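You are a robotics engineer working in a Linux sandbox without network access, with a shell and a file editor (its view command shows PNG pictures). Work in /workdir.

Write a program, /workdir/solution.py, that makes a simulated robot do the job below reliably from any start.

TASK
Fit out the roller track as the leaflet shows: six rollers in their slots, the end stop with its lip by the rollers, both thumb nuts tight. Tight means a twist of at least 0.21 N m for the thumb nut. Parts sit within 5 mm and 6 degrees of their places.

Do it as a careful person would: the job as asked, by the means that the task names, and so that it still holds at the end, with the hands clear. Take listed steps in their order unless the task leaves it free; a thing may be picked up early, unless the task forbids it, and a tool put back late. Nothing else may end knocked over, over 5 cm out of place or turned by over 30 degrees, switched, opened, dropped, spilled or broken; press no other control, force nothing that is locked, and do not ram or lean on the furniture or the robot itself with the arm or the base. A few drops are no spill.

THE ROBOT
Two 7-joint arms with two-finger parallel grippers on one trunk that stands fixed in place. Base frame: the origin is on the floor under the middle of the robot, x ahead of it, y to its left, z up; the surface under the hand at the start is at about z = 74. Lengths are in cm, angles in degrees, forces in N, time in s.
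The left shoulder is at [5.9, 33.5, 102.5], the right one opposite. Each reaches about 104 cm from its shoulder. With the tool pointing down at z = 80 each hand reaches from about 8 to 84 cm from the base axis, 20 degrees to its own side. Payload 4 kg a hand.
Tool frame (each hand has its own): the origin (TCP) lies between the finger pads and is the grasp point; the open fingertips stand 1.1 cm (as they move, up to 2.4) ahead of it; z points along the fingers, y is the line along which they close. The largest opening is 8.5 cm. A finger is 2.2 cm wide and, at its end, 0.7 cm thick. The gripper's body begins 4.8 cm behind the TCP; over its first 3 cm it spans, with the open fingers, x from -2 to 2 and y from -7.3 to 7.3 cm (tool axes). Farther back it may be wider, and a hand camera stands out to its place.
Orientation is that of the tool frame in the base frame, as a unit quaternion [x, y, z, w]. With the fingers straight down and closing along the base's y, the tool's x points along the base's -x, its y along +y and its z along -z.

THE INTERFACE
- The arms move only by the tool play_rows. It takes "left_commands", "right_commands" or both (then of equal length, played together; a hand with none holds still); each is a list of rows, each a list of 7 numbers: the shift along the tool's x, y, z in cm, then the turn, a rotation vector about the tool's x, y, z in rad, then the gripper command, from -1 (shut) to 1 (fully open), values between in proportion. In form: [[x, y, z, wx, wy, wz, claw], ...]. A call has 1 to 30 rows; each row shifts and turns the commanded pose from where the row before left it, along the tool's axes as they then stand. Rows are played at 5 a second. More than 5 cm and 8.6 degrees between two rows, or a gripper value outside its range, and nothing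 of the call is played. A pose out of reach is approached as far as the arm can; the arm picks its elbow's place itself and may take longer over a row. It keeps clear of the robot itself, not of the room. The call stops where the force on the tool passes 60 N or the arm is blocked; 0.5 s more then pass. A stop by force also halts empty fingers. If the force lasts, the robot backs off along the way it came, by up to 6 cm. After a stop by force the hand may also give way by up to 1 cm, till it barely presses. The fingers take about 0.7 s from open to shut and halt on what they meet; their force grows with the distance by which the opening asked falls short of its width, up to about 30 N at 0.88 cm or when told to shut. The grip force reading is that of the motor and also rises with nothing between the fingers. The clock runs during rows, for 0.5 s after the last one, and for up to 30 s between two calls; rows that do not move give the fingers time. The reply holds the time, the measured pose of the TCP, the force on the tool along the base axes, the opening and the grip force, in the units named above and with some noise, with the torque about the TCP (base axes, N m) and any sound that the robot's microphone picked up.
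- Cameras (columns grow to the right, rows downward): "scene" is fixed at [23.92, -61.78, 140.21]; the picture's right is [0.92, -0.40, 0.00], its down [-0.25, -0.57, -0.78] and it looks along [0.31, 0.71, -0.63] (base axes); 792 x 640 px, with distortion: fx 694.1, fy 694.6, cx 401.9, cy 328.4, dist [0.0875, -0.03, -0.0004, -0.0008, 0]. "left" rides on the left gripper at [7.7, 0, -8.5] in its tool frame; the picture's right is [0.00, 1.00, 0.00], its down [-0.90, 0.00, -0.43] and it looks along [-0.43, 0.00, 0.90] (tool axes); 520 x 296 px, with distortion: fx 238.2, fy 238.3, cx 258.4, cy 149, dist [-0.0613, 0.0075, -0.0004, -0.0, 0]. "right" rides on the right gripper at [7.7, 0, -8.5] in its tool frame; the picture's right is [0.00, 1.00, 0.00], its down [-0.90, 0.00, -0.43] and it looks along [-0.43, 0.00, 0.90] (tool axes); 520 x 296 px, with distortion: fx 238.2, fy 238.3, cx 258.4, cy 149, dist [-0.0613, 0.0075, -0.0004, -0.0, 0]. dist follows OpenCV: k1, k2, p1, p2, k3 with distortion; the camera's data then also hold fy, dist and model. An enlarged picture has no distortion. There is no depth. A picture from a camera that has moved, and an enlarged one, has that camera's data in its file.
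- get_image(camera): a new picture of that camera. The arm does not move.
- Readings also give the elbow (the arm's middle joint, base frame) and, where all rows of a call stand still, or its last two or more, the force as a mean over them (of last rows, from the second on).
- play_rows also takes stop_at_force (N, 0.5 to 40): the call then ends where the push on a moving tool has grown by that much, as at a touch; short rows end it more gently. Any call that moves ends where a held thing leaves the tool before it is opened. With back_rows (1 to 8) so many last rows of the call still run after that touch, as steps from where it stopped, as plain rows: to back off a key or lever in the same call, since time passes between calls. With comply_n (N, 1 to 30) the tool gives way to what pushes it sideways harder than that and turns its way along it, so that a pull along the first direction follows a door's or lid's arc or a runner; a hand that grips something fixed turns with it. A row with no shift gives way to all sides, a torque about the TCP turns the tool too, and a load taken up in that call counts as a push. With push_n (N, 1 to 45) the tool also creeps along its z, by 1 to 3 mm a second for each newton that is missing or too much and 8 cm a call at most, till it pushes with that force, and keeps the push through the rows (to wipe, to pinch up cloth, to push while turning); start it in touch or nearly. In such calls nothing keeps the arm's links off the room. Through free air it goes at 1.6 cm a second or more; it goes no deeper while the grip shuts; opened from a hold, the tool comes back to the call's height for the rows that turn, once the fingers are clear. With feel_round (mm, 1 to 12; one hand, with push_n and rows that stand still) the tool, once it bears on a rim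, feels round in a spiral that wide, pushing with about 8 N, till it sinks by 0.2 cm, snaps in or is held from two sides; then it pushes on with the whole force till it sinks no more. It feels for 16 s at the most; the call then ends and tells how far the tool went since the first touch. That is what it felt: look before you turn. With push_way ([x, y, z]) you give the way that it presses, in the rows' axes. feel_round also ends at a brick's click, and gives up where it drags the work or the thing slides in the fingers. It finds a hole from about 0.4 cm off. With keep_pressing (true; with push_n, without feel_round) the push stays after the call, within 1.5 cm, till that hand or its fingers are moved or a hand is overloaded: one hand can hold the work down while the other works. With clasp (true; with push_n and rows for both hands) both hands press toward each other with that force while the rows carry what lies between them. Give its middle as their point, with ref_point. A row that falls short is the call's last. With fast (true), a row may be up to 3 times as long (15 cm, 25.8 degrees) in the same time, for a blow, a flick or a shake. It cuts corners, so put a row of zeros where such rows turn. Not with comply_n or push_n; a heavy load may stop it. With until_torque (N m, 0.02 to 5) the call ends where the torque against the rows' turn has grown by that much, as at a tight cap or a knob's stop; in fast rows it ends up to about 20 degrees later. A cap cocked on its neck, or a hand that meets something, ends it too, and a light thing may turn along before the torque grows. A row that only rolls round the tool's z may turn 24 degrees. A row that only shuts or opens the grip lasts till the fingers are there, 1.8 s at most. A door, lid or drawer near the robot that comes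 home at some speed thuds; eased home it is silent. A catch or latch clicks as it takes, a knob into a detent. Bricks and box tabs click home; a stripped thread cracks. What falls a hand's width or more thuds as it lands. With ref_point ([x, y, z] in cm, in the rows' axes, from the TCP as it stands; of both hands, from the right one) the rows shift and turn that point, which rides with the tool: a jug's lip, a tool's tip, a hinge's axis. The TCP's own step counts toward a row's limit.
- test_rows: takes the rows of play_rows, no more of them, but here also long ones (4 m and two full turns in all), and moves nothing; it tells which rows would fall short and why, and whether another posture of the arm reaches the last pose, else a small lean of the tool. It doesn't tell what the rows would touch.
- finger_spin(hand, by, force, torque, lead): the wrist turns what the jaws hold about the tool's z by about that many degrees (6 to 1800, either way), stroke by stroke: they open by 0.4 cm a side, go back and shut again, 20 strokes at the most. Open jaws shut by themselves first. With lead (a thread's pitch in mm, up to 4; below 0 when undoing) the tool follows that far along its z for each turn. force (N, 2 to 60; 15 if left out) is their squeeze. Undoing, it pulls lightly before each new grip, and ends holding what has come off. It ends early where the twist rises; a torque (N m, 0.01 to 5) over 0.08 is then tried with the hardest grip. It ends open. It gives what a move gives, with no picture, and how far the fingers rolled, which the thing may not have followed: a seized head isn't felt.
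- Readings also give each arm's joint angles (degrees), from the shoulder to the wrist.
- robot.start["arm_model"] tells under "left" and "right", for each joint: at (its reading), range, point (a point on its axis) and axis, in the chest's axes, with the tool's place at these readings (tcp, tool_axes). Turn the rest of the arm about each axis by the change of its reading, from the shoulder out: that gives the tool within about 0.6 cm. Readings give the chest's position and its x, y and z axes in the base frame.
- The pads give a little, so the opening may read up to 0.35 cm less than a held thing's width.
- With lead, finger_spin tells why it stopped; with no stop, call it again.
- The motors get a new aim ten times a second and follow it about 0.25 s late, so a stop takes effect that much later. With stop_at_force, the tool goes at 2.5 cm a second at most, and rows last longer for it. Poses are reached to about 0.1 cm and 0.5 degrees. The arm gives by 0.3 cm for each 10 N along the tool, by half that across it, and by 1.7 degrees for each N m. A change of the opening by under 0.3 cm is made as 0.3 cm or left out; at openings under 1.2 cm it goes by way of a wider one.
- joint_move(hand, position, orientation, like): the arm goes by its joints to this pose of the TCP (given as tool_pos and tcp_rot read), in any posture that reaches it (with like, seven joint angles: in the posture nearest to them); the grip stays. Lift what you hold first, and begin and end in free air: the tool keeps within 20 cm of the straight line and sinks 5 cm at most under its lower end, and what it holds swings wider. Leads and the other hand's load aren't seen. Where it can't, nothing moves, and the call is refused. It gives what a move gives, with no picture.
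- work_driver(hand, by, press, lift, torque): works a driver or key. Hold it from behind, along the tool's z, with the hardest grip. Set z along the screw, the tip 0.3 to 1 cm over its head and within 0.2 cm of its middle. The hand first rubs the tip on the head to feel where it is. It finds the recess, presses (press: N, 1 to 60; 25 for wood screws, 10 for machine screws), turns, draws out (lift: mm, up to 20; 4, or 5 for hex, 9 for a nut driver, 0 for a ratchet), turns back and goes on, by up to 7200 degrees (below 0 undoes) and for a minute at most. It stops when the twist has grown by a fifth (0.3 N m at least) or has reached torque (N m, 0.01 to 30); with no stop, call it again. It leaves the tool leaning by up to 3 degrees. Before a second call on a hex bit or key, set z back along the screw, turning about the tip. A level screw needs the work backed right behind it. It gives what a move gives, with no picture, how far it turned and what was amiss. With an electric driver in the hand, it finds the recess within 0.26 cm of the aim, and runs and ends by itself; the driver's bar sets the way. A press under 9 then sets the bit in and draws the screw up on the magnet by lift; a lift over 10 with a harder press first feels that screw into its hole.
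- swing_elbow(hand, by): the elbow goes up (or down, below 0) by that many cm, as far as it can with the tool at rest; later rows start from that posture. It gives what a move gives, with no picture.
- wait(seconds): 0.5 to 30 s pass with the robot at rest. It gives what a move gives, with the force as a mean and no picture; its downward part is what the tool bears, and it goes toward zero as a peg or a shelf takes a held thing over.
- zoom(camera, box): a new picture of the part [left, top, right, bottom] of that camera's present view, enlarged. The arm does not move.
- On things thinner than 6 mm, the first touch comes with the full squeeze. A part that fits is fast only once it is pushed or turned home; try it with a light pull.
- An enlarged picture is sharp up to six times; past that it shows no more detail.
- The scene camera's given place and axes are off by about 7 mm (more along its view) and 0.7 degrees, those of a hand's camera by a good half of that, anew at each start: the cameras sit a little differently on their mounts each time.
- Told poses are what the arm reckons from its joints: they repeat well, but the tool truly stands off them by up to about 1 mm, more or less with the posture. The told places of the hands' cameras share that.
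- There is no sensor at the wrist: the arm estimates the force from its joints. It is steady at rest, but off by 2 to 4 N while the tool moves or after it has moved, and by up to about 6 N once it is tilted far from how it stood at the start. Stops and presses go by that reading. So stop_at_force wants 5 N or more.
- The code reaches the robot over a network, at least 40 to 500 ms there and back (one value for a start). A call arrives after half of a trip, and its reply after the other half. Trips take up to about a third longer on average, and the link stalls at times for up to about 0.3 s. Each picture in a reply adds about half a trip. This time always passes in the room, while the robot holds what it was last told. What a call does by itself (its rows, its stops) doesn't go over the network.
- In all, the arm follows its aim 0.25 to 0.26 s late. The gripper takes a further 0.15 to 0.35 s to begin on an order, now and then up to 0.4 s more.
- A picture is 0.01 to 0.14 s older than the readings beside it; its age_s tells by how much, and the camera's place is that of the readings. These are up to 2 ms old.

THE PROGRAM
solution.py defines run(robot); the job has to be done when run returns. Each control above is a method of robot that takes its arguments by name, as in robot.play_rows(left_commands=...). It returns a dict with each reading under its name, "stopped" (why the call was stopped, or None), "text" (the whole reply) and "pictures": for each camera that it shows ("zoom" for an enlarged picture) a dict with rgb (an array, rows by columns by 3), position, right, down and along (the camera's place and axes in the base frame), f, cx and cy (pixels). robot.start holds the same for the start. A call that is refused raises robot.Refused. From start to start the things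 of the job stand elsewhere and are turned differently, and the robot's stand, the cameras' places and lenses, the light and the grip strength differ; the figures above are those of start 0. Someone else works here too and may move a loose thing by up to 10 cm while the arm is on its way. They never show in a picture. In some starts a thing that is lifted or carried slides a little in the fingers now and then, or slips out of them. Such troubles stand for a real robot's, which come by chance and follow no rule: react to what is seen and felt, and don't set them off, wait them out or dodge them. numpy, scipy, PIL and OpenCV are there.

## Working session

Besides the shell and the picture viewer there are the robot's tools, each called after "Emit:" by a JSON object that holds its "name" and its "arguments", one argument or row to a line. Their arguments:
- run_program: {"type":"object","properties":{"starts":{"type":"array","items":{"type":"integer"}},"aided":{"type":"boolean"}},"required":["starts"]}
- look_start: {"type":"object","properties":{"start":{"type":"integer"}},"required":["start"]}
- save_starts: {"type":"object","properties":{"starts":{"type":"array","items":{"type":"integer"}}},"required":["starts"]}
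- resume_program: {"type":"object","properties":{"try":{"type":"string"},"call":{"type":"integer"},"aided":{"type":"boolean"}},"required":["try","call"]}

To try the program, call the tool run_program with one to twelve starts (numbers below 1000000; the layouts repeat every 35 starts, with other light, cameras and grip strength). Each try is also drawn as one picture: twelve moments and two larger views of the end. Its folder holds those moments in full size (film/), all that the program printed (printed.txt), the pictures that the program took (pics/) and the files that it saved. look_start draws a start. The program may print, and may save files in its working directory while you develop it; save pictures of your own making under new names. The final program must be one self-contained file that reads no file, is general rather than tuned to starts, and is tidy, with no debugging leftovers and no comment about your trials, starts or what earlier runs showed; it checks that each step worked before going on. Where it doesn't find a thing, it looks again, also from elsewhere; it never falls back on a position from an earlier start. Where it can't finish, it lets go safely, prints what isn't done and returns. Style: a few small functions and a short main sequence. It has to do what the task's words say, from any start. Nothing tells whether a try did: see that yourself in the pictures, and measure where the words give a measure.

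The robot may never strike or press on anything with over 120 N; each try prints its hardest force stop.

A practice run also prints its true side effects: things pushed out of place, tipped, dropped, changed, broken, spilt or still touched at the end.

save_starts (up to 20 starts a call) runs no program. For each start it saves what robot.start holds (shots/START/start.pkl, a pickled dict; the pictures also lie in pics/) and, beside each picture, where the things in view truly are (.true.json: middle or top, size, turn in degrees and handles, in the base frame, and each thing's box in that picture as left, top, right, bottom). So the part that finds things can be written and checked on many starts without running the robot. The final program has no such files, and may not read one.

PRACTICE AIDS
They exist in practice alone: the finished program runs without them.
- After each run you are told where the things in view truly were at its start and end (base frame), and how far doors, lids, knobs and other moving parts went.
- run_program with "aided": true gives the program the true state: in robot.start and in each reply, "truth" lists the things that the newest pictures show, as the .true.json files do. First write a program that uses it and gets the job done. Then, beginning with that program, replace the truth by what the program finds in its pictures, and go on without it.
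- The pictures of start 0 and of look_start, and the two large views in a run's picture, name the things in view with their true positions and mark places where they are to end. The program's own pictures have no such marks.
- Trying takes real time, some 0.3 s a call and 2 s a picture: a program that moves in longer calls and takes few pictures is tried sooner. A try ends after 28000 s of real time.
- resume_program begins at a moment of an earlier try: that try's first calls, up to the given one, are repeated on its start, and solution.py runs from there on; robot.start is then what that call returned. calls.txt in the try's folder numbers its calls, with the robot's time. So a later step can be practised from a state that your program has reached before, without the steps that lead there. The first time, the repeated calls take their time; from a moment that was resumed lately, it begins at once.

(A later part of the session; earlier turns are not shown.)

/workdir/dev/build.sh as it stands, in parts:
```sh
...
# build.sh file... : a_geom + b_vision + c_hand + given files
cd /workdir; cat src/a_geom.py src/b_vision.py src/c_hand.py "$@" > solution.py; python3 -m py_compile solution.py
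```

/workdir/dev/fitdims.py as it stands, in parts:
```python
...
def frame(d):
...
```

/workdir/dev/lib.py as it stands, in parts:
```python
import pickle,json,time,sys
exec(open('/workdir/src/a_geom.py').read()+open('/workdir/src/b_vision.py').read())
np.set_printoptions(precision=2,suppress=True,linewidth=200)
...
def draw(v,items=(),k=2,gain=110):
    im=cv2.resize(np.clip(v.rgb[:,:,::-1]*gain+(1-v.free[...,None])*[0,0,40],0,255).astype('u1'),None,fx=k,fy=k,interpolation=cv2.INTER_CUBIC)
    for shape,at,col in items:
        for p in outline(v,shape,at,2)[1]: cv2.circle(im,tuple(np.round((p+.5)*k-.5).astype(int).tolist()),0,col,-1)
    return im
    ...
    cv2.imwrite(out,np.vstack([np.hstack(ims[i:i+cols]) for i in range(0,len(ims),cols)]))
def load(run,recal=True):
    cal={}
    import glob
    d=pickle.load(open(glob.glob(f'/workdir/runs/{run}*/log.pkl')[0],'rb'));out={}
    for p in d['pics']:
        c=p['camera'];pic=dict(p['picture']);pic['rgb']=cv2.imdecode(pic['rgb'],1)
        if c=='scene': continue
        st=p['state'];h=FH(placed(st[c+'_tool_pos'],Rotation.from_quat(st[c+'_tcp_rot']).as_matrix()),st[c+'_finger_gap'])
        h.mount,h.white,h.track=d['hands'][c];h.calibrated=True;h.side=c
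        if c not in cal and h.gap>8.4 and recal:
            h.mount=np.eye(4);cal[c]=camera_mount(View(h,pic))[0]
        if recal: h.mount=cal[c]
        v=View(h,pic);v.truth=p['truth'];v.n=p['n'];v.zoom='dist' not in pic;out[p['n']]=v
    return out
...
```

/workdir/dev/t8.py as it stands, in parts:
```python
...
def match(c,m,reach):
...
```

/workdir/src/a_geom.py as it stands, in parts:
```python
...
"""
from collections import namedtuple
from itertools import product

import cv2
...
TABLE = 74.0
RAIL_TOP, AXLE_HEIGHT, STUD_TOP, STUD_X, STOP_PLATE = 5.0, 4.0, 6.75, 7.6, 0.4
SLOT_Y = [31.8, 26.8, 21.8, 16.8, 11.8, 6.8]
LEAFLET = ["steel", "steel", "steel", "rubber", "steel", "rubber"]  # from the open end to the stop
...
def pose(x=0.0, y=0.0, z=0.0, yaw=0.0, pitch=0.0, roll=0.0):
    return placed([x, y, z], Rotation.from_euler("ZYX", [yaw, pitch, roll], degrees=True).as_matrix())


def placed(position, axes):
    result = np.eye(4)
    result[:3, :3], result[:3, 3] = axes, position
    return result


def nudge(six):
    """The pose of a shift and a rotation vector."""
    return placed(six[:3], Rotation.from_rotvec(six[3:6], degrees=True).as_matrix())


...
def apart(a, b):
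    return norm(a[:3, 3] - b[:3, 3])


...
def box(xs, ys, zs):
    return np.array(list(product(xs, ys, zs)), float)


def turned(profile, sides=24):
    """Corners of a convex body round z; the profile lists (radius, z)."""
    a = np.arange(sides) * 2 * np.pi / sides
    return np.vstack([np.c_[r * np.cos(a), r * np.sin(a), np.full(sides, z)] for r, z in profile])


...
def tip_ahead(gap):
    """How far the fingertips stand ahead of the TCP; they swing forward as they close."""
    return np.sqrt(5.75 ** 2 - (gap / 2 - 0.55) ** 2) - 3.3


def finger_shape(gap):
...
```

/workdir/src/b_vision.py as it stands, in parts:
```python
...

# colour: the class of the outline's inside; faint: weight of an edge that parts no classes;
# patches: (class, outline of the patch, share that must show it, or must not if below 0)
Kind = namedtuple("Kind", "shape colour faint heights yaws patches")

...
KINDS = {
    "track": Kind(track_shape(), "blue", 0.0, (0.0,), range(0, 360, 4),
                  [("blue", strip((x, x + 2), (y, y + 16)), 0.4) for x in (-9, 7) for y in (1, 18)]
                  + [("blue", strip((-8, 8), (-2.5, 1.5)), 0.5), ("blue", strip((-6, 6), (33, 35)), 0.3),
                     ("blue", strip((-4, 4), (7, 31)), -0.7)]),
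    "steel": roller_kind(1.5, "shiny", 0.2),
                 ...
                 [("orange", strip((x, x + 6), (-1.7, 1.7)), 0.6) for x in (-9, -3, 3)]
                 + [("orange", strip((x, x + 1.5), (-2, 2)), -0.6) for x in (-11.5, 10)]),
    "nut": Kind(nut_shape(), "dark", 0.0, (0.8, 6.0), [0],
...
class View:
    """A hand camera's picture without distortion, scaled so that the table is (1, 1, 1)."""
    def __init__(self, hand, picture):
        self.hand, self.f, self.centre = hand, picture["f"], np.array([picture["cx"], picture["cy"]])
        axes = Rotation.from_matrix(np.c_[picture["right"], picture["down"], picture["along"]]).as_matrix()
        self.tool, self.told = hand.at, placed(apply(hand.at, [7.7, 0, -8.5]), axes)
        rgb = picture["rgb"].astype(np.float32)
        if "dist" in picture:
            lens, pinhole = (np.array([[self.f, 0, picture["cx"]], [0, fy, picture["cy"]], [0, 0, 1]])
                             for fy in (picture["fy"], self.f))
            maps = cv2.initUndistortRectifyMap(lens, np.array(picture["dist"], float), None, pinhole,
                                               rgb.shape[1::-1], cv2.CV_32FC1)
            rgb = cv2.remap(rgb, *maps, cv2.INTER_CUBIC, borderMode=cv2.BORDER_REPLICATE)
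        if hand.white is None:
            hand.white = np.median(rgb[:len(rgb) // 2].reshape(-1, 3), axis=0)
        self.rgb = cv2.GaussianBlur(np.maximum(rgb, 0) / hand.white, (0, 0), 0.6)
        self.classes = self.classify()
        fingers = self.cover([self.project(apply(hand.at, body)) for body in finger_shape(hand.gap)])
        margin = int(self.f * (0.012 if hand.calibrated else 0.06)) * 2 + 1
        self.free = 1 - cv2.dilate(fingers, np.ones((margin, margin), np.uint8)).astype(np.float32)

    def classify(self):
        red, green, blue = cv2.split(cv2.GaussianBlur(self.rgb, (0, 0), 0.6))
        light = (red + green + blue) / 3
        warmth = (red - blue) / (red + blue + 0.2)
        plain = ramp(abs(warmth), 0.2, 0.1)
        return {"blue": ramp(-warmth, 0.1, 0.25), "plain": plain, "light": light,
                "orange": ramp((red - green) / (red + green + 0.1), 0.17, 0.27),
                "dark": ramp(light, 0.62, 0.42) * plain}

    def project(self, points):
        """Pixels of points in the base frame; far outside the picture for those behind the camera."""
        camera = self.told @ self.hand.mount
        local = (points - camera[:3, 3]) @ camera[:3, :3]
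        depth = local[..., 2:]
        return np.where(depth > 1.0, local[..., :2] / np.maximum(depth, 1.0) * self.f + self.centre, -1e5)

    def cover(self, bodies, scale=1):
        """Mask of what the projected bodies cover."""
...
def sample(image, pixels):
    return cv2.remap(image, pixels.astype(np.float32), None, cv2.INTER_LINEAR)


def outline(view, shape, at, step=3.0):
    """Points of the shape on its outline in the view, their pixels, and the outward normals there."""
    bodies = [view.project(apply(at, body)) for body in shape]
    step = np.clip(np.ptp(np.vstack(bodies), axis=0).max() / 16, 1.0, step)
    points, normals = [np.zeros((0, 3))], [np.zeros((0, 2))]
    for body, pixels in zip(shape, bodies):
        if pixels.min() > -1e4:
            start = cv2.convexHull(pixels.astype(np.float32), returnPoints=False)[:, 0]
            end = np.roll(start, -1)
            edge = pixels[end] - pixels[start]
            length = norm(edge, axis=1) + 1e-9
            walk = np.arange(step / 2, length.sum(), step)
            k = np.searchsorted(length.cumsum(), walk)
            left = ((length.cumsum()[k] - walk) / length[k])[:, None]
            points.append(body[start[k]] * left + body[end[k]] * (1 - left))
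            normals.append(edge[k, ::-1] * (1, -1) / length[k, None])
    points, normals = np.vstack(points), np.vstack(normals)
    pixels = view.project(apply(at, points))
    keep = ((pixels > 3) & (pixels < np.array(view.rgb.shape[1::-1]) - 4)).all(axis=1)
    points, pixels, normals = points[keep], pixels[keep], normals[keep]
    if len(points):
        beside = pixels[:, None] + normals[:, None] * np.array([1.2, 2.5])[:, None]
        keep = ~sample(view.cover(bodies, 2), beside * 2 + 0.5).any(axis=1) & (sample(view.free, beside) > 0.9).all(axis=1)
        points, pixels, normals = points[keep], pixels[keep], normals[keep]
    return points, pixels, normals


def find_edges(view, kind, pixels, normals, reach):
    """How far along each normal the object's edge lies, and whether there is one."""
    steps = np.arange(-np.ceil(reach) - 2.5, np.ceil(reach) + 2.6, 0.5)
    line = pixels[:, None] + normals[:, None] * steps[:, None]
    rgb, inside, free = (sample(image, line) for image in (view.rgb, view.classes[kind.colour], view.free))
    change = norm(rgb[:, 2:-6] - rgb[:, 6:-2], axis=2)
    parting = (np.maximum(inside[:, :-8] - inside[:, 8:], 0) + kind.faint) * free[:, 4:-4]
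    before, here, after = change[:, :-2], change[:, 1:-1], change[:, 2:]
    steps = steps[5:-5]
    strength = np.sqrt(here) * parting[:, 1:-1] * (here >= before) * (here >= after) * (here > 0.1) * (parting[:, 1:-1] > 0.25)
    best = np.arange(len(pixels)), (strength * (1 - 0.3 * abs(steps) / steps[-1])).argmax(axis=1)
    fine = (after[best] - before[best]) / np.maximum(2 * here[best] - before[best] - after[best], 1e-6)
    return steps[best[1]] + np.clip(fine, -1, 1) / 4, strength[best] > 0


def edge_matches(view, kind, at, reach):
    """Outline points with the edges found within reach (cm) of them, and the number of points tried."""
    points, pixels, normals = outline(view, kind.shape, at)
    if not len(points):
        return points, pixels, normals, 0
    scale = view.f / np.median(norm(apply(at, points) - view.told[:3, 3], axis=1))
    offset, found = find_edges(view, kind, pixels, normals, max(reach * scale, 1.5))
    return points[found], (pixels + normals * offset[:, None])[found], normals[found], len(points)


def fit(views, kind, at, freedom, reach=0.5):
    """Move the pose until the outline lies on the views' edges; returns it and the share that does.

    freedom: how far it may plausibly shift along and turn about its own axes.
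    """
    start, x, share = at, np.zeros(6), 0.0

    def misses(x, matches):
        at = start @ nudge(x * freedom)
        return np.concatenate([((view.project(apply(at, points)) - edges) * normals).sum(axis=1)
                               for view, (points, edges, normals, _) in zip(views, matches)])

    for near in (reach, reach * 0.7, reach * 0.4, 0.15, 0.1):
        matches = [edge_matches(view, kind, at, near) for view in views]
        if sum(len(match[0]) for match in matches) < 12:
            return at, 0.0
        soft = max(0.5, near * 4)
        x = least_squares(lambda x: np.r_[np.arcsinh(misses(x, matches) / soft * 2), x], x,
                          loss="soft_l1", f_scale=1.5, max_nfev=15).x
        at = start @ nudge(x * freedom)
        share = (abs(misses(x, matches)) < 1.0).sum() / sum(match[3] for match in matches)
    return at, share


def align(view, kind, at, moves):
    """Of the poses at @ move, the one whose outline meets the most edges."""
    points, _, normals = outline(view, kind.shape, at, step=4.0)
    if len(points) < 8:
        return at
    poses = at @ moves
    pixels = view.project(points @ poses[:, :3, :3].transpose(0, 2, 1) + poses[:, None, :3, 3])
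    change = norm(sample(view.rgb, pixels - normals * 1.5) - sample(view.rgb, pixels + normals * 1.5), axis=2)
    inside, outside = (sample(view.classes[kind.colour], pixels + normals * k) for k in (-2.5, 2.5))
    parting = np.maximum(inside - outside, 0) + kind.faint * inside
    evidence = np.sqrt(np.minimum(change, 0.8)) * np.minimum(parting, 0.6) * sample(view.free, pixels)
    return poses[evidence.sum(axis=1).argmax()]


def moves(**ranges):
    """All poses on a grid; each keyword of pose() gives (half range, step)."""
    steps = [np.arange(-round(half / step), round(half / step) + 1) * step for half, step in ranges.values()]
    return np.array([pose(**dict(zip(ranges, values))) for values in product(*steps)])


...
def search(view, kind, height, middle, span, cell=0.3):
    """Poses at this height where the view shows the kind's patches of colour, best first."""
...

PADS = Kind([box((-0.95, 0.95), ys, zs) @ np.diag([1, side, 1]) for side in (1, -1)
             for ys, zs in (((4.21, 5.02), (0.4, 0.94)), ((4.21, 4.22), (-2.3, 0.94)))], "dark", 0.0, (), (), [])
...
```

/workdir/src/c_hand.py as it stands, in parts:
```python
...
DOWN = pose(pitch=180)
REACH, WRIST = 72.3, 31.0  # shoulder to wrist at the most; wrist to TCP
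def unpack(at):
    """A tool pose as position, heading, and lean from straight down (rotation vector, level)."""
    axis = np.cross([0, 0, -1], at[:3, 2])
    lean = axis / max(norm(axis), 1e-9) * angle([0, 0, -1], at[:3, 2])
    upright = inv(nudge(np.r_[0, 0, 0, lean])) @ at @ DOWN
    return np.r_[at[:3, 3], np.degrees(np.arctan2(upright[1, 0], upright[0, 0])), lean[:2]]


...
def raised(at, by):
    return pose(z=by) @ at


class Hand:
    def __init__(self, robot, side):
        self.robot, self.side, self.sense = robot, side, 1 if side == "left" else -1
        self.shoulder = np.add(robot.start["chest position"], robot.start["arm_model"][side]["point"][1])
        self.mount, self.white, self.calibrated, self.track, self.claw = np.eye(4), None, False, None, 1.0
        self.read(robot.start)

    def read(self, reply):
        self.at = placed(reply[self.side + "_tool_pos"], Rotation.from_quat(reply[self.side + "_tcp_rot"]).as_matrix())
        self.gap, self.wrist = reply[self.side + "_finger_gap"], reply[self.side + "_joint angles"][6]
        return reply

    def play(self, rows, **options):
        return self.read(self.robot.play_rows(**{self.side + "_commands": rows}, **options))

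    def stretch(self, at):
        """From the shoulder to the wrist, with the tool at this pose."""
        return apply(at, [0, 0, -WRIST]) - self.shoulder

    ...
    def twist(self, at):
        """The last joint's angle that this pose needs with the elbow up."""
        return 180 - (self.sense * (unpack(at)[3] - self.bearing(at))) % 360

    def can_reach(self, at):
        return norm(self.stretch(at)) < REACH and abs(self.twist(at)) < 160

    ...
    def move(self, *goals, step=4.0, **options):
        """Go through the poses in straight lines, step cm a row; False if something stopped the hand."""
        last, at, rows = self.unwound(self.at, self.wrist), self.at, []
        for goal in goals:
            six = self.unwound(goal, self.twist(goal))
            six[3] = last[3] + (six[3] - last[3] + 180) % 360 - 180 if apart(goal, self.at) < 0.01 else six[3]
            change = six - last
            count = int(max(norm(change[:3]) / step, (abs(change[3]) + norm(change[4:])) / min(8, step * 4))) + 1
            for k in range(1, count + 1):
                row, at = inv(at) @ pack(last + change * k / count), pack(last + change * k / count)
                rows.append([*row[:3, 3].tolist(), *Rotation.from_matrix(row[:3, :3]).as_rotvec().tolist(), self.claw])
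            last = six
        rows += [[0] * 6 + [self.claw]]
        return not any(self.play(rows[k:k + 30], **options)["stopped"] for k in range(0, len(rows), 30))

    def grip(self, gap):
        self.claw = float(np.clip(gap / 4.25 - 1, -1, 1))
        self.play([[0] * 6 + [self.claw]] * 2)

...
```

```bash
cd /workdir; python3 - <<'E'
s=open('src/b_vision.py').read()
s=s.replace('''# colour: the class of the outline's inside; faint: weight of an edge that parts no classes;
# patches: (class, outline of the patch, share that must show it, or must not if below 0)
Kind = namedtuple("Kind", "shape colour faint heights yaws patches")''','''# colour: the class of the outline's inside; faint: weight of an edge that parts no classes;
# patches: (class, outline of the patch, share that must show it, or must not if below 0)
Kind = namedtuple("Kind", "shape colour faint heights yaws patches holes", defaults=(0.0, (), (), (), []))''')
s=s.replace('''-0.6) for x in (-11.5, 10)]),''','''-0.6) for x in (-11.5, 10)],
                 [turned([(0.5, STOP_PLATE / 2)]) + (x, 0, 0) for x in (-STUD_X, STUD_X)]),''')
a=s.index('        fingers = self.cover(');b=s.index('    def classify')
s=s[:a]+'''        self.free = np.ones(rgb.shape[:2], np.float32)

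    def without(self, things, margin=0.012):
        """The same view, blind where it shows these things (shape, pose)."""
        hidden = self.cover([self.project(apply(at, body)) for shape, at in things for body in shape])
        view = copy(self)
        view.free = self.free * (1 - cv2.dilate(hidden, np.ones((int(self.f * margin) * 2 + 1,) * 2, np.uint8)))
        return view

'''+s[b:]
a=s.index('def outline(');b=s.index('def find_edges(')
s=s[:a]+'''def rim(body, pixels, step):
    """Points along the outline of a convex body, and the outward normals there."""
    start = cv2.convexHull(pixels.astype(np.float32), returnPoints=False)[:, 0]
    end = np.roll(start, -1)
    edge = pixels[end] - pixels[start]
    length = norm(edge, axis=1) + 1e-9
    walk = np.arange(step / 2, length.sum(), step) if pixels.min() > -1e4 else []
    k = np.searchsorted(length.cumsum(), walk)
    left = ((length.cumsum()[k] - walk) / length[k])[:, None]
    return np.c_[body[start[k]] * left + body[end[k]] * (1 - left), edge[k, ::-1] * (1, -1) / length[k, None]]


def outline(view, kind, at):
    """Points of the shape on its outline in the view, their pixels, and the outward normals there."""
    bodies = [view.project(apply(at, body)) for body in kind.shape]
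    step = np.clip(np.ptp(np.vstack(bodies), axis=0).max() / 16, 1.0, 3.0)
    outer = np.vstack([rim(body, pixels, step) for body, pixels in zip(kind.shape, bodies)])
    inner = [rim(hole, view.project(apply(at, hole)), step / 2) * (1, 1, 1, -1, -1) for hole in kind.holes]
    points, normals = np.hsplit(np.vstack([outer, *inner]), [3])
    pixels = view.project(apply(at, points))
    keep = ((pixels > 3) & (pixels < np.array(view.rgb.shape[1::-1]) - 4)).all(axis=1)
    if keep.any():
        beside = pixels[keep, None] + normals[keep, None] * np.array([1.2, 2.5])[:, None]
        covered = sample(view.cover(bodies, 2), beside * 2 + 0.5).any(axis=1) & (np.flatnonzero(keep) < len(outer))
        keep[keep] = ~covered & (sample(view.free, beside) > 0.9).all(axis=1)
    return points[keep], pixels[keep], normals[keep]


'''+s[b:]
s=s.replace("outline(view, kind.shape, at)","outline(view, kind, at)").replace("outline(view, kind.shape, at, step=4.0)","outline(view, kind, at)")
a=s.index('def fit(');b=s.index('    pixels = view.project(points @ poses')
s=s[:a]+'''def fit(views, kind, at, freedom, pivot=np.eye(4), reach=0.5):
    """Move the pose until the outline lies on the views' edges; returns it and the share that does.

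    freedom: how far it may plausibly shift along and turn about the axes of the pivot, which rides on it.
    """
    start, back, x, share = at @ pivot, inv(pivot), np.zeros(6), 0.0

    def misses(x, matches):
        at = start @ nudge(x * freedom) @ back
        return np.concatenate([((view.project(apply(at, points)) - edges) * normals).sum(axis=1)
                               for view, (points, edges, normals, _) in zip(views, matches)])

    for near in (reach, reach * 0.7, reach * 0.4, 0.15, 0.1):
        matches = [edge_matches(view, kind, at, near) for view in views]
        if sum(len(match[0]) for match in matches) < 12:
            return at, 0.0
        soft = max(0.5, near * 4)
        x = least_squares(lambda x: np.r_[np.arcsinh(misses(x, matches) / soft * 2), x], x,
                          loss="soft_l1", f_scale=1.5, max_nfev=15).x
        at = start @ nudge(x * freedom) @ back
        share = (abs(misses(x, matches)) < 1.0).sum() / sum(match[3] for match in matches)
    return at, share


def align(view, kind, at, moves):
    """Of the poses at @ move, the one whose outline meets the most edges."""
    points, _, normals = outline(view, kind, at)
    if len(points) < 8:
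        return at
    poses = at @ moves
'''+s[b:]
a=s.index('PADS = Kind(')
s=s[:a]+'''PADS = Kind([box((-0.95, 0.95), ys, zs) * (1, side, 1) for side in (1, -1)
             for ys, zs in (((4.21, 5.02), (0.4, 0.94)), ((4.21, 4.22), (-2.3, 0.94)))], "dark")
SLIDES = {"track": moves(x=(2, 0.5), y=(4, 0.5), yaw=(4, 1)), "nut": moves(x=(0.8, 0.2), y=(0.8, 0.2))}
SLIDES["steel"] = SLIDES["rubber"] = SLIDES["stop"] = moves(x=(3, 0.25), y=(1, 0.2), yaw=(6, 1.5))
FREEDOM = {"track": [1, 1, 0.05, 0.01, 0.01, 2], "stop": [1, 1, 0.1, 0.1, 0.1, 3], "nut": [0.5, 0.5, 0.03, 0.01, 0.01, 0.01]}
FREEDOM["steel"] = FREEDOM["rubber"] = [1, 1, 0.3, 0.01, 0.5, 3]


def camera_mount(view):
    """The camera's place against its told one, from where it shows the open pads; and how well they fit."""
    camera = inv(view.tool) @ view.told
    shifts = camera @ moves(x=(0.8, 0.1), y=(0.8, 0.1), z=(1.6, 0.4)) @ inv(camera)
    pads, share = fit([view], PADS, align(view, PADS, view.tool, shifts), [0.5, 0.5, 0.5, 0.1, 0.1, 0.3], reach=0.2)
    return inv(view.told) @ view.tool @ inv(pads) @ view.told @ view.hand.mount, share


def resembles(view, name, at):
    """Whether enough of it is in sight and, for a roller, an axle stands out and the drum is of its kind."""
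    def shown(image, xs, ys):
        return sample(image, view.project(apply(at, box(xs, ys, [0]))).reshape(len(xs), len(ys), 2))

    if sample(view.free, view.project(apply(at, np.vstack(KINDS[name].shape)))[None]).mean() < 0.45:
        return False
    if name not in LEAFLET:
        return True
    light = view.classes["light"]
    ends = [shown(light, side * np.array([7.3, 7.5, 7.7]), np.linspace(-0.9, 0.9, 13)).mean(axis=0) for side in (1, -1)]
    axle = max(end[4:9].max() - max(end[:4].min(), end[9:].min()) for end in ends)
    streak = np.median(shown(light, np.linspace(-5, 5, 11), np.linspace(-1.1, 1.1, 12)), axis=0).max()
    return axle > 0.13 and (streak > 0.75) == (name == "steel")


def measure(views, name, at):
    """The pose near this one at which the views show such a thing, and how surely (0 to 1)."""
    starts = at, align(views[-1], KINDS[name], at, SLIDES[name])
    at, share = max((fit(views, KINDS[name], start, FREEDOM[name]) for start in starts), key=lambda one: one[1])
    return at, share * any(resembles(view, name, at) for view in views)


def detect(views, name, heights, middle, span):
    """The poses at which the views show such a thing, the surest first."""
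    seen = []
    for view, height in product(views, heights):
        for guess in search(view, KINDS[name], height, middle, span, 0.5 if name == "track" else 0.3):
            turns = (0, 180) if name == "stop" else (0,)
            seen.append(max((measure([view], name, guess @ pose(yaw=turn)) for turn in turns), key=lambda one: one[1]))
    seen = [(at, share) for at, share in seen if share > 0.6]
    seen.sort(key=lambda one: -one[1] - sum(share - 0.5 for at, share in seen if apart(at, one[0]) < 1))
    return [at for k, (at, _) in enumerate(seen) if all(apart(at, other) > 2.5 for other, _ in seen[:k])]
'''
open('src/b_vision.py','w').write(s)
s=open('src/a_geom.py').read()
s=s.replace("from collections import namedtuple\n","from collections import namedtuple\nfrom copy import copy\n")
open('src/a_geom.py','w').write(s)

s=open('src/c_hand.py').read()
s=s.replace('''        self.mount, self.white, self.calibrated, self.track, self.claw = np.eye(4), None, False, None, 1.0
''','''        self.mount, self.white, self.claw = np.eye(4), None, 1.0
        self.rest = pose(38, 42 * self.sense, 100, 90 * self.sense) @ DOWN
''')
s=s.replace('''            six[3] = last[3] + (six[3] - last[3] + 180) % 360 - 180 if apart(goal, self.at) < 0.01 else six[3]
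''','''            short = (six[3] - last[3] + 180) % 360 - 180
            six[3] = last[3] + short if abs(short) < 25 else six[3]
''')
a=s.index('    def grip(')
s=s[:a]+'''    def settle(self, goal):
        """Go to the pose and trim what is left over."""
        for _ in range(4):
            self.move(goal, step=1.0)
            if apart(self.at, goal) < 0.04:
                return

    def grip(self, gap):
        self.claw = float(np.clip(gap / 4.25 - 1, -1, 1))
        self.play([[0] * 6 + [self.claw]] * 2)

    def picture(self):
        return View(self, self.robot.get_image(camera=self.side)["pictures"][self.side])

    def look(self):
        return self.picture().without([(finger_shape(self.gap), self.at)])

'''
open('src/c_hand.py','w').write(s)
E
cat > src/d_plan.py <<'E'

# ---------------------------------------------------------------- choosing a grip

# point: where the pads meet the part; depth: how far the fingertips pass it
Hold = namedtuple("Hold", "point depth width opening yaws rolls")
HOLDS = {"steel": Hold((0, 0, 0), 0.9, 3.0, 4.5, (0, 180), (0,)),
         "rubber": Hold((0, 0, 0), 0.9, 3.2, 4.7, (0, 180), (0,)),
         "stop": Hold((0, 1.8, 3.5), 1.5, 0.4, 2.8, (0, 180), (0, 8, -8, 16, -16, 24, -24)),
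         "nut": Hold((0, 0, 0.25), 0.5, 2.9, 4.5, range(0, 360, 30), (0,))}
LEANS = (0, 8, -8, 16, -16, 24, -24, 32)
Plan = namedtuple("Plan", "cost hand part take give goal")


def grasp(hold, yaw, lean, roll=0):
    """The tool's pose in the part's frame; lean is about the line along which the fingers close."""
    pads = pose(*hold.point, yaw) @ pose(z=0.9 * abs(np.sin(np.radians(lean)))) @ DOWN @ pose(pitch=lean, roll=roll)
    return pads @ pose(z=hold.depth - tip_ahead(hold.width))


def hand_points(gap):
    """Points all over the fingers, the camera and the wrist, in the tool's frame."""
    bodies = finger_shape(gap) + [box((4, 10.5), (-2.5, 2.5), (-12, -6.5)), turned([(4.7, -8), (4.7, -25)], 6)]
    return np.vstack([np.linspace(a, b, 8) for body in bodies for a, b in combinations(body, 2)])


class Relief:
    """The height of the table with these things (shape, pose) on it."""
    CELL, CORNER = 0.2, np.array([20, -70])

    def __init__(self, things):
        self.heights, layers = np.full((700, 450), TABLE, np.float32), []
        for corners in (apply(at, body) for shape, at in things for body in shape):
            levels = np.unique(corners[:, 2].round(1))
            layers += [(top, corners[corners[:, 2] > low - 0.06]) for low, top in zip(levels, levels[1:])]
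        for top, corners in sorted(layers, key=lambda layer: layer[0]):
            cv2.fillConvexPoly(self.heights, cv2.convexHull(self.cells(corners).round().astype(np.int32)), top)

    def cells(self, points):
        return (points[:, :2] - self.CORNER) / self.CELL

    def under(self, points):
        return sample(self.heights, self.cells(points)[None])[0]

    def clears(self, points):
        return (points[:, 2] > self.under(points) + 0.2).all()


def crowding(points, edge):
    """How far the points pass a board that stands at this x and leans back, as the leaflet does."""
    return max((points[:, 0] - edge - (points[:, 2] - TABLE) * 0.45).max(), 0)


def best_plan(hands, part, goals, relief, edge, chance):
    """The easiest way for one hand to take the part and set it at one of the goals, or None."""
    hold, plans = HOLDS[part.name], []
    points = hand_points(hold.opening), hand_points(hold.width + 0.7)
    edge = max(edge, apply(part.at, np.vstack(KINDS[part.name].shape))[:, 0].max())

    def effort(hand, at, points):
        if not (hand.can_reach(at) and hand.can_reach(raised(at, 3)) and relief.clears(apply(at, points))):
            return np.inf
        return norm(hand.stretch(at)) / 10 + (hand.twist(at) / 90) ** 2 + 3 * crowding(apply(at, points), edge)

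    for hand, yaw, lean in product(hands, hold.yaws, LEANS):
        give = grasp(hold, yaw, lean)
        takes = [(grasp(hold, yaw, lean, roll), abs(lean) / 8 + abs(roll) / 4) for roll in hold.rolls]
        cost, take = min(((effort(hand, part.at @ take, points[0]) + extra, take) for take, extra in takes), key=lambda one: one[0])
        for goal in goals if cost < np.inf else ():
            if goal.allows(hand, give):
                total = cost + effort(hand, goal.at @ give, points[1]) + apart(part.at, goal.at) / 20
                plans.append(Plan(total + chance(), hand, part, take, give, goal))
    return min((plan for plan in plans if plan.cost < np.inf), key=lambda plan: plan.cost, default=None)

E
sed -i 's/from itertools import product/from itertools import combinations, product/' src/a_geom.py
```

```text
(no output)
```

```bash
cd /workdir; python3 - <<'E'
s=open('src/d_plan.py').read()
s=s.replace("def best_plan(hands, part, goals, relief, edge, chance):","def best_plan(hands, part, goals, leans, relief, edge, chance):")
s=s.replace("product(hands, hold.yaws, LEANS)","product(hands, hold.yaws, leans)")
s=s.replace('''            if goal.allows(hand, give):
                total = cost + effort(hand, goal.at @ give, points[1]) + apart(part.at, goal.at) / 20
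                plans.append(Plan(total + chance(), hand, part, take, give, goal))
''','''            total = cost + effort(hand, goal @ give, points[1]) + apart(part.at, goal) / 20
            plans.append(Plan(total + chance(), hand, part, take, give, goal))
''')
open('src/d_plan.py','w').write(s)
s=open('src/c_hand.py').read()
a=s.index('    def picture(')
s=s[:a]+'''    def look(self):
        """A new view; with the fingers wide open it also tells how the camera sits on its mount."""
        view = View(self, self.robot.get_image(camera=self.side)["pictures"][self.side])
        if self.gap > 8.45:
            self.mounts.append(camera_mount(view))
            best = [mount for mount, _ in sorted(self.mounts, key=lambda one: -one[1])[:3]]
            self.mount = placed(np.median(best, axis=0)[:3, 3], Rotation.from_matrix(np.mean(best, axis=0)[:3, :3]).as_matrix())
        return view.without([(finger_shape(self.gap), self.at)])

'''
s=s.replace("self.mount, self.white, self.claw = np.eye(4), None, 1.0","self.mount, self.mounts, self.white, self.claw = np.eye(4), [], None, 1.0")
open('src/c_hand.py','w').write(s)
E
cat > src/e_job.py <<'E'

# ---------------------------------------------------------------- the job

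# at: the part's place in the track's frame; clear: from this far above, it touches nothing yet
Place = namedtuple("Place", "name at clear yaws")
STEPS = [Place(name, pose(0, y, AXLE_HEIGHT), 1.7, (0, 180))
         for name in ("steel", "rubber") for y, wanted in zip(SLOT_Y, LEAFLET) if wanted == name]
STEPS += [Place("stop", pose(z=RAIL_TOP), STUD_TOP - RAIL_TOP + 0.4, (0,))]
STEPS += [Place("nut", pose(x, 0, NUT_SET_ON), 1.1, range(0, 360, 30)) for x in (STUD_X, -STUD_X)]
OUTLOOKS = [(-10, 6, 26, 15, 0), (0, 29, 24, 90, 0), (0, 5, 22, 90, 0), (3, 17, 24, 180, 25), (3, 4, 14.5, 180, 0)]
SLIPS = moves(x=(2, 0.25), z=(1.2, 0.3), pitch=(21, 3))
NEAR_MISSES = [(0, 0), (0, 0), (0.12, 0), (-0.12, 0), (0, 0.12), (0, -0.12), (0.24, 0), (-0.24, 0)]


class Setback(Exception):
    """A move went otherwise than meant."""


class Part:
    def __init__(self, name, at):
        self.name, self.at = name, at


def shapes(parts):
    return [(KINDS[part.name].shape, part.at) for part in parts]


class Job:
    def __init__(self, robot):
        self.robot, self.hands = robot, [Hand(robot, side) for side in ("left", "right")]
        self.track, self.views, self.loose, self.fitted = None, [], [], []
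        self.random, self.setbacks = np.random.default_rng(0), 0

    def go(self, hand, *goals, **options):
        if not hand.move(*map(hand.drawn_in, goals), **options):
            raise Setback("the hand was stopped on its way")

    def travel(self, hand, goal):
        """Go there over the work with the other hand at rest, and keep back from the leaflet while turning."""
        other = self.hands[hand.sense > 0]
        for mover, target in [(other, other.rest)] * int(apart(other.at, other.rest) > 3) + [(hand, goal)]:
            ends = [raised(at, max(TABLE + 14.5 - at[2, 3], 0)) for at in (mover.at, target)]
            limit = np.inf if self.track is None else self.track[0, 3] + 8
            back = [pose(x=min(limit - at[0, 3], 0)) @ at for at in ends]
            lift = raised(mover.at, min(ends[0][2, 3] - mover.at[2, 3], 3))
            self.go(mover, lift, ends[0], *back, ends[1], target)

    def find_track(self):
        hand = self.hands[0]
        for x, y in ((53, 8), (60, -5), (45, 25), (45, -10)):
            self.travel(hand, pose(x, y, 104) @ DOWN)
            for at in detect([hand.look()], "track", [0], (62, -5), (25, 35))[:1]:
                return Part("track", at).at
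        raise Setback("the track is not to be seen")

    def survey(self):
        """Look over the table with both hands and find the parts that are not yet fitted."""
        shift, views = self.random.uniform(-1, 1, 2) * min(2 * self.setbacks, 6), []
        for hand in self.hands:
            hand.grip(8.5)
            for x, y, z, yaw, lean in OUTLOOKS:
                outlook = pose(x + shift[0] - abs(shift[0]) / 2, 16 + (y + shift[1]) * hand.sense, z, yaw * hand.sense)
                self.travel(hand, self.track @ outlook @ DOWN @ pose(pitch=lean))
                views.append(hand.look())
        self.views, self.loose = [view.without(shapes(self.fitted)) for view in views], []
        self.track = fit(self.views, KINDS["track"], self.track, FREEDOM["track"], reach=0.8)[0]
        for name, count in Counter(place.name for place in STEPS[len(self.fitted):]).items():
            for heights in (KINDS[name].heights[:1], KINDS[name].heights):
                found = detect(self.views, name, heights, apply(self.track, [2, 16, 0])[:2], (28, 56))
                if len(found) >= count:
                    break
            self.loose += [Part(name, at) for at in found[:count]]

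    def relief(self, but):
        return Relief(shapes(part for part in [Part("track", self.track), *self.fitted, *self.loose] if part is not but))

    def plan(self, part, goals, leans=LEANS):
        return best_plan(self.hands, part, goals, leans, self.relief(part), self.track[0, 3] + 17,
                         lambda: self.random.uniform(0, min(self.setbacks, 3)))

    def is_bare(self, points):
        """Whether some view shows nothing but the table at these points."""
        return any(sample(view.classes["plain"] * (1 - view.classes["dark"]) * view.free, view.project(points)[None]).mean() > 0.97
                   for view in self.views)

    def plan_aside(self, part):
        """A plan to a bare spot in front of the track that both hands reach."""
        corners, relief, spots = np.vstack(KINDS[part.name].shape), self.relief(part), []
        patch = box(*(np.arange(-half - 2.5, half + 2.6, 1.0) for half in corners.max(axis=0)[:2]), [corners[:, 2].min()])
        for x, y in product((-14.5, -17.5, -20.5), range(-12, 36, 3)):
            spot = self.track @ pose(x, y, -corners[:, 2].min(), 90)
            if (all(norm(hand.stretch(raised(spot, 6) @ DOWN)) < REACH - 1 for hand in self.hands)
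                    and relief.under(apply(spot, patch)).max() < TABLE + 0.1 and self.is_bare(apply(spot, patch))):
                spots.append(spot)
        spots.sort(key=lambda spot: apart(spot, self.track))
        return self.plan(part, [spot @ pose(yaw=yaw) for spot in spots[:3] for yaw in (0, 180)])

    def next_move(self, place):
        """The plan to carry out next, and whether it ends at the place; parts in the frame go out first."""
        parts = [part for part in self.loose if part.name == place.name]
        goals = [self.track @ place.at @ pose(yaw=yaw) for yaw in place.yaws]
        plans = [self.plan(part, goals, (0,) if place.name == "nut" else LEANS) for part in parts]
        plan = min(filter(None, plans), key=lambda plan: plan.cost, default=None)
        inside = [part for part in self.loose if place.name != "nut" and not (plan and part is plan.part)
                  and (abs(apply(inv(self.track), part.at[:3, 3])[:2] - (0, 16)) < (8, 19)).all()]
        if plan and not inside:
            return plan, True
        for part in inside or sorted(parts, key=lambda part: -part.at[0, 3]):
            if plan := self.plan_aside(part):
                return plan, False
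        raise Setback("no such part is in sight and within reach")

    def pick(self, plan):
        """Grip the part, checking on the way down that it is still there."""
        hand, part, hold, views = plan.hand, plan.part, HOLDS[plan.part.name], []
        hand.grip(hold.opening)
        self.travel(hand, raised(part.at @ plan.take, 8))
        for height in (1.5, 0):
            views.append(hand.look())
            at, share = measure(views[-1:], part.name, part.at)
            if share < 0.5 or apart(at, part.at) > 1.5:
                raise Setback("the part is not where it was")
            part.at = fit(views, KINDS[part.name], at, FREEDOM[part.name], reach=0.25)[0]
            self.go(hand, raised(part.at @ plan.take, height), step=0.7, stop_at_force=10)
        hand.grip(0)
        if abs(hand.gap - hold.width) > 0.25:
            raise Setback("the grip missed the part")

    def sight(self, plan, held):
        """From one view: the part's pose in the tool's frame, and the goal's pose as the track shows there."""
        hand, kind, hold = plan.hand, KINDS[plan.part.name], HOLDS[plan.part.name]
        if abs(hand.gap - hold.width) > 0.25:
            raise Setback("the part has slipped out")
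        view, pads = hand.look(), inv(held) @ pose(z=tip_ahead(hold.width) - hold.depth)
        starts = hand.at @ held, align(view, kind, hand.at @ held, pads @ SLIPS @ inv(pads))
        fits = [fit([view], kind, start, [0.3, 0.03, 0.1, 0.2, 1, 0.2], pads, 0.3) for start in starts]
        at, share = fits[int(fits[1][1] > fits[0][1] + 0.05)]
        if share < 0.4:
            raise Setback("the part sits askew in the fingers")
        view = view.without([(kind.shape, at), *shapes(self.fitted)])
        track = fit([view], KINDS["track"], self.track, [0.1, 0.1, 0.03, 0.03, 0.03, 0.1], pose(*apply(inv(self.track), at[:3, 3])), 0.3)[0]
        return inv(hand.at) @ at, track @ inv(self.track) @ plan.goal

    def lower(self, hand, at):
        hand.move(raised(at, -0.3), step=0.3, stop_at_force=6)

    def set_in(self, plan, clear):
        """Carry the part to its goal and lower it until it is seen to sit there."""
        hand, held = plan.hand, inv(plan.give)
        self.travel(hand, raised(plan.goal @ plan.give, clear + 2))
        held, goal = self.sight(plan, held)
        for x, y in NEAR_MISSES:
            self.go(hand, raised(goal @ inv(held), clear), step=1.0)
            held, goal = self.sight(plan, held)
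            hand.settle(pose(x, y, clear) @ goal @ inv(held))
            self.lower(hand, pose(x, y) @ goal @ inv(held))
            held, goal = self.sight(plan, held)
            if sits_at(plan.part.name, hand.at @ held, goal):
                plan.part.at = hand.at @ held
                return
            hand.move(raised(hand.at, 1), step=0.5)
        raise Setback("the part does not go in")

    def tighten(self, hand):
        """Spin the nut down its stud until it takes the torque."""
        top = hand.at[2, 3]
        for _ in range(8):
            reply = hand.read(self.robot.finger_spin(hand=hand.side, by=1800, force=15, torque=0.3, lead=1.25))
            hand.claw = hand.gap / 4.25 - 1
            if "twist" in (reply["stopped"] or "") and top - hand.at[2, 3] > 0.3:
                return
        raise Setback("the nut does not come tight")

    def release(self, plan):
        """Let go, rise, and see where the part has stayed."""
        hand, part = plan.hand, plan.part
        hand.grip(max(HOLDS[part.name].width + 0.7, hand.gap))
        self.go(hand, raised(hand.at, 3), raised(hand.at, 8), step=1.5)
        part.at, share = measure([hand.look()], part.name, part.at)
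        if share < 0.45:
            raise Setback("the part has not stayed where it was put")

    def let_go(self, plan):
        """After a setback: put back what the hand still holds, and open it."""
        hand = plan.hand
        if hand.claw == -1 and hand.gap > 0.2:
            self.travel(hand, raised(plan.origin, 3))
            self.lower(hand, plan.origin)
        hand.grip(max(HOLDS[plan.part.name].opening, hand.gap))

    def fit_part(self, place):
        """Bring a part to this place; after a setback look again and try anew."""
        self.setbacks = 0
        for _ in range(12):
            plan = None
            try:
                plan, final = self.next_move(place)
                self.pick(plan)
                plan = plan._replace(origin=plan.hand.at)
                self.set_in(plan, place.clear if final else 1.0)
                if final and place.name == "nut":
                    self.tighten(plan.hand)
                    plan.part.at = self.track @ pose(place.at[0, 3], 0, NUT_TIGHT)
                self.release(plan)
                if final:
                    self.loose.remove(plan.part)
                    self.fitted.append(plan.part)
                    return
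            except Setback as why:
                print(f"{place.name}: {why}")
                self.setbacks += 1
                if plan:
                    self.let_go(plan)
                self.survey()
        raise Setback("no try worked")


def sits_at(name, at, goal):
    miss = inv(goal) @ at
    return abs(miss[2, 3]) < 0.3 and norm(miss[:2, 3]) < 0.45 and abs(miss[2, 0]) < (0.15 if name == "nut" else 0.04)


def run(robot):
    job = Job(robot)
    try:
        job.track = job.find_track()
        job.survey()
        for place in STEPS:
            job.fit_part(place)
    except Setback as why:
        print(f"Not done ({why}):", ", ".join(place.name for place in STEPS[len(job.fitted):]))
    job.travel(job.hands[0], job.hands[0].rest)
E
sed -i 's/^Plan = namedtuple("Plan", "cost hand part take give goal")/Plan = namedtuple("Plan", "cost hand part take give goal origin", defaults=[None])/' src/d_plan.py
sed -i 's/from collections import namedtuple/from collections import Counter, namedtuple/; s/^SLOT_Y = /NUT_SET_ON, NUT_TIGHT = 6.9, 6.2  # height of its middle\nSLOT_Y = /' src/a_geom.py
cat > dev/tail.py <<'E'

# ---- development logging
import pickle as _pk, time as _tm, traceback as _tb, sys as _sys
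_NAMES={'steel roller':'steel','rubber roller':'rubber','end stop':'stop','thumb nut':'nut'}
def ypr(T): return np.r_[T[:3, 3], Rotation.from_matrix(T[:3, :3]).as_euler('ZYX', degrees=True)]
class _Log:
    def __init__(s, robot):
        s.r, s.start, s.Refused, s.calls, s.n = robot, robot.start, robot.Refused, [], 0
        s.truth = robot.start.get('truth'); s.state = robot.start
        s.f = open('log.txt', 'w'); s.pics = []
    def say(s, *a):
        with np.printoptions(precision=2, suppress=True, linewidth=250): print(f'[{s.n}]', *a, file=s.f, flush=True)
    def err(s, name, at):
        c = [t for t in s.truth or [] if _NAMES.get(t['name']) == name]
        if not c: return ''
        mid = apply(at, [0, 0, 2.5 if name == 'stop' else 0])
        t = min(c, key=lambda t: norm(mid - t['centre']))
        dy = (ypr(at)[3] - t['yaw'] - 90 + 90) % 180 - 90 if name != 'nut' else 0
        return f"ERR {np.round(mid - t['centre'], 2)} {dy:.1f} true {t['centre']} tilt {t['tilt']}"
    def __getattr__(s, name):
        def call(**kw):
            s.n += 1
            r = getattr(s.r, name)(**kw)
            if 'clock' in r:
                s.state = r
                side = kw.get('hand') or ('left' if 'left_commands' in kw else 'right')
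                at = placed(r[side+'_tool_pos'], Rotation.from_quat(r[side+'_tcp_rot']).as_matrix())
                extra = {k: v for k, v in r.items() if not k.startswith(('left', 'right', 'chest', 'text', 'clock', 'truth', 'pictures')) and v}
                s.say('  >', name[:6], side[0], len(kw.get(side+'_commands', [])), {k: v for k, v in kw.items() if 'commands' not in k and k != 'hand'} or '', f"t={r['clock']}", unpack(at), 'gap', r[side+'_finger_gap'], 'F', r[side+'_force'], 'Tz', r[side+'_ft_torque'][2], 'q7', r[side+'_joint angles'][6], extra or '')
            if r.get('pictures'):
                s.truth = r.get('truth')
                s.pics.append(dict(n=s.n, camera=kw.get('camera'), picture=list(r['pictures'].values())[0], truth=s.truth, state={k: v for k, v in s.state.items() if k not in ('pictures', 'truth', 'text', 'arm_model')}))
            return r
        return call
def _wrap(owner, name, after):
    old = getattr(owner, name)
    def new(*a, **k):
        try: r = old(*a, **k)
        except Setback as why:
            if name != 'go': LOG.say('SETBACK in', name, why)
            raise
        after(r, *a, **k); return r
    setattr(owner, name, new)
_jobs = []; _depth = [0]; _fits = []
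_wrap(Job, '__init__', lambda r, j, robot: _jobs.append(j))
_wrap(Job, 'survey', lambda r, j: (LOG.say('survey track', ypr(j.track), 'mounts', *[ypr(h.mount)[:4] for h in j.hands], 'cpu', round(_tm.process_time())), LOG.say('   loose', *[f'{p.name} {ypr(p.at)[:4].round(1)}' for p in j.loose])))
_wrap(Job, 'next_move', lambda r, j, place: LOG.say('PLAN', r[0].part.name, r[0].hand.side, 'final' if r[1] else 'aside', f'cost {r[0].cost:.1f} take', unpack(r[0].part.at @ r[0].take).round(0), 'give', unpack(r[0].goal @ r[0].give).round(0)))
_wrap(Job, 'sight', lambda r, j, plan, held: LOG.say('sight', plan.part.name, 'slip', ypr(r[0] @ plan.give), 'goal', ypr(r[1])[:4] - ypr(plan.goal)[:4], 'miss', ypr(inv(r[1]) @ plan.hand.at @ r[0])[[0,1,2,4]], 'sh', np.array(_fits[-3:]), LOG.err(plan.part.name, plan.hand.at @ r[0])))
for _n in ('pick', 'set_in', 'tighten', 'release', 'let_go', 'travel'): _wrap(Job, _n, lambda *a, **k: None)
_fit, _measure, _detect = fit, measure, detect
def fit(*a, **k):
    r = _fit(*a, **k); _fits.append(r[1]); return r
def detect(*a, **k):
    _depth[0] += 1
    try: return _detect(*a, **k)
    finally: _depth[0] -= 1
def measure(views, name, at, *a, **k):
    r = _measure(views, name, at, *a, **k)
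    if not _depth[0]: LOG.say('measure', name, ypr(r[0]), f'sh {r[1]:.2f}', np.array(_fits[-2:]), LOG.err(name, r[0]))
    return r
_run = run
def run(robot):
    global LOG
    LOG = _Log(robot)
    try:
        _run(LOG)
    except Exception:
        LOG.say(_tb.format_exc()); print(_tb.format_exc()[-600:])
    finally:
        LOG.say('END cpu', round(_tm.process_time()))
        for p in LOG.pics:
            p['picture'] = dict(p['picture']); p['picture']['rgb'] = cv2.imencode('.png', p['picture']['rgb'])[1]
        j = _jobs[0]
        _pk.dump(dict(pics=LOG.pics, hands={h.side: (h.mount, h.white, j.track) for h in j.hands}), open('log.pkl', 'wb'))
E
cat > dev/build.sh <<'E'
#!/bin/bash
# build.sh [extra files]: all of src + extra -> solution.py   (dev/tail.py = logging)
cd /workdir; cat src/[a-e]_*.py "$@" > solution.py; python3 -m py_compile solution.py
E
python3 - <<'E'
s=open('/workdir/dev/lib.py').read()
s=s.replace("exec(open('/workdir/src/a_geom.py').read()+open('/workdir/src/b_vision.py').read())","import glob\nexec(''.join(open(f).read() for f in sorted(glob.glob('/workdir/src/[a-e]_*.py'))))")
s=s.replace("v=View(h,pic);v.truth","v=View(h,pic).without([(finger_shape(h.gap),h.at)]);v.truth").replace("outline(v,shape,at,2)","outline(v,shape if isinstance(shape,Kind) else Kind(shape,'x'),at)").replace("recal=True","recal=False")
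open('/workdir/dev/lib.py','w').write(s)
E
dev/build.sh dev/tail.py
```

```text
(no output)
```

Emit:
{"name": "run_program", "arguments": {
  "starts": [70,45],
  "aided": true
}}

```text
start 70: the program ran to its end; ended at 2317 s after 965 calls; force stops 0; side effects: none; picture: runs/008_start70/film.png
truly, at the start (base frame, cm): steel roller middle [55.2, -23.2, 76.3], turned 94.0 degrees; steel roller middle [60.2, 45.5, 76.3], turned 69.0 degrees; steel roller middle [55.6, -29.4, 76.3], turned 94.0 degrees; rubber roller middle [58.0, 39.7, 76.3], turned 69.0 degrees; steel roller middle [55.8, 33.9, 76.3], turned 69.0 degrees; rubber roller middle [54.8, -17.0, 76.3], turned 94.0 degrees; end stop middle [75.1, 16.8, 76.5], turned 13.0 degrees; thumb nut middle [58.0, 11.9, 74.8], turned -157.0 degrees; thumb nut middle [72.0, -16.2, 74.8], turned -47.0 degrees; roller board middle [55.2, -23.2, 74.6], turned -86.0 degrees; tape hub middle [55.3, -40.6, 76.4], turned 90.0 degrees; roller board middle [58.0, 39.7, 74.6], turned -111.0 degrees
truly, at the end (base frame, cm): steel roller middle [60.0, 13.0, 78.0], turned 90.0 degrees; steel roller middle [60.0, 18.0, 78.0], turned 90.0 degrees; steel roller middle [59.9, 3.0, 78.0], turned 90.0 degrees; rubber roller middle [60.2, 8.0, 78.0], turned 90.0 degrees; steel roller middle [60.1, 23.0, 78.0], turned 90.0 degrees; rubber roller middle [59.9, -2.0, 78.0], turned 90.0 degrees; end stop middle [59.9, -8.8, 81.5], turned -90.0 degrees; thumb nut middle [67.6, -8.8, 80.2], turned 90.0 degrees; thumb nut middle [52.4, -8.8, 80.6], turned -153.0 degrees; tape hub middle [55.3, -40.6, 76.4], turned 90.0 degrees; tape hub middle [55.3, -51.4, 76.4], turned 90.0 degrees; roller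 board middle [58.0, 39.7, 74.6], turned -111.0 degrees; hub board middle [60.0, -46.0, 74.6], turned -90.0 degrees; roller board middle [53.5, -24.2, 74.6], turned -82.0 degrees; tape hub middle [64.7, -46.0, 76.4], turned 90.0 degrees; label feeder middle [58.6, 62.5, 77.7], turned -90.0 degrees
truly, parts that move: teal mailer right inner wall turns from 90 (shut) to 0 (open) degrees: 0 at the start, 0 to 0 on the way, 0 at the end; teal mailer right wall top turns from 90 (shut) to 0 (open) degrees: 0 at the start, 0 to 0 on the way, 0 at the end; teal mailer right outer wall turns from 90 (shut) to 0 (open) degrees: -0 at the start, -0 to -0 on the way, -0 at the end
steel: the part is not where it was
steel: the part is not where it was
steel: the part is not where it was
rubber: the part does not go in
nut: the part does not go in
nut: the part does not go in
nut: the nut does not come tight
nut: no such part is in sight and within reach
nut: no such part is in sight and within reach
nut: no such part is in sight and within reach
nut: no such part is in sight and within reach
nut: the part is not where it was
nut: no such part is in sight and within reach
nut: no such part is in sight and within reach
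nut: no such part is in sight and within reach
nut: no such part is in sight and within reach
Not done (no try worked): nut

start 45: the program ran to its end; ended at 1182 s after 383 calls; force stops 0; side effects: none; picture: runs/008_start45/film.png
truly, at the start (base frame, cm): steel roller middle [71.8, -24.8, 76.3], turned 94.0 degrees; steel roller middle [56.3, 46.7, 76.3], turned 91.0 degrees; steel roller middle [72.2, -31.0, 76.3], turned 94.0 degrees; rubber roller middle [56.4, 40.5, 76.3], turned 91.0 degrees; steel roller middle [56.5, 34.3, 76.3], turned 91.0 degrees; rubber roller middle [71.3, -18.6, 76.3], turned 94.0 degrees; end stop middle [62.0, 13.2, 76.5], turned -163.0 degrees; thumb nut middle [70.3, -1.3, 74.8], turned -127.0 degrees; thumb nut middle [63.3, -0.6, 74.8], turned 4.0 degrees; tape hub middle [55.3, -40.6, 76.4], turned 90.0 degrees; roller board middle [71.8, -24.8, 74.6], turned -86.0 degrees; roller board middle [56.4, 40.5, 74.6], turned -89.0 degrees; hub board middle [60.0, -46.0, 74.6], turned -90.0 degrees; tape hub middle [64.7, -46.0, 76.4], turned 90.0 degrees; tape hub middle [55.3, -51.4, 76.4], turned 90.0 degrees; roller track leaflet middle [86.4, 11.3, 87.3], turned -86.0 degrees
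truly, at the end (base frame, cm): steel roller middle [71.8, -24.8, 76.3], turned 94.0 degrees; steel roller middle [56.3, 46.7, 76.3], turned 91.0 degrees; steel roller middle [72.2, -31.0, 76.3], turned 94.0 degrees; rubber roller middle [56.4, 40.5, 76.3], turned 91.0 degrees; steel roller middle [56.5, 34.3, 76.3], turned 91.0 degrees; rubber roller middle [71.3, -18.6, 76.3], turned 94.0 degrees; end stop middle [45.6, -5.6, 76.5], turned 179.0 degrees; thumb nut middle [70.3, -1.3, 74.8], turned -127.0 degrees; thumb nut middle [56.0, 10.6, 74.8], turned -6.0 degrees; tape hub middle [55.3, -40.6, 76.4], turned 90.0 degrees; tape hub middle [55.3, -51.4, 76.4], turned 90.0 degrees; roller board middle [56.4, 40.5, 74.6], turned -89.0 degrees; address label middle [54.6, 62.5, 81.5], turned -90.0 degrees; hub board middle [60.0, -46.0, 74.6], turned -90.0 degrees; tape hub middle [64.7, -46.0, 76.4], turned 90.0 degrees; label feeder middle [58.6, 62.5, 77.7], turned -90.0 degrees
steel: the hand was stopped on its way
steel: the part is not where it was
steel: the part is not where it was
steel: the part is not where it was
steel: the part is not where it was
steel: the part is not where it was
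steel: the part is not where it was
steel: the part is not where it was
steel: the part is not where it was
steel: the part is not where it was
steel: the part is not where it was
Not done (no try worked): steel, steel, steel, steel, rubber, rubber, stop, nut, nut
```

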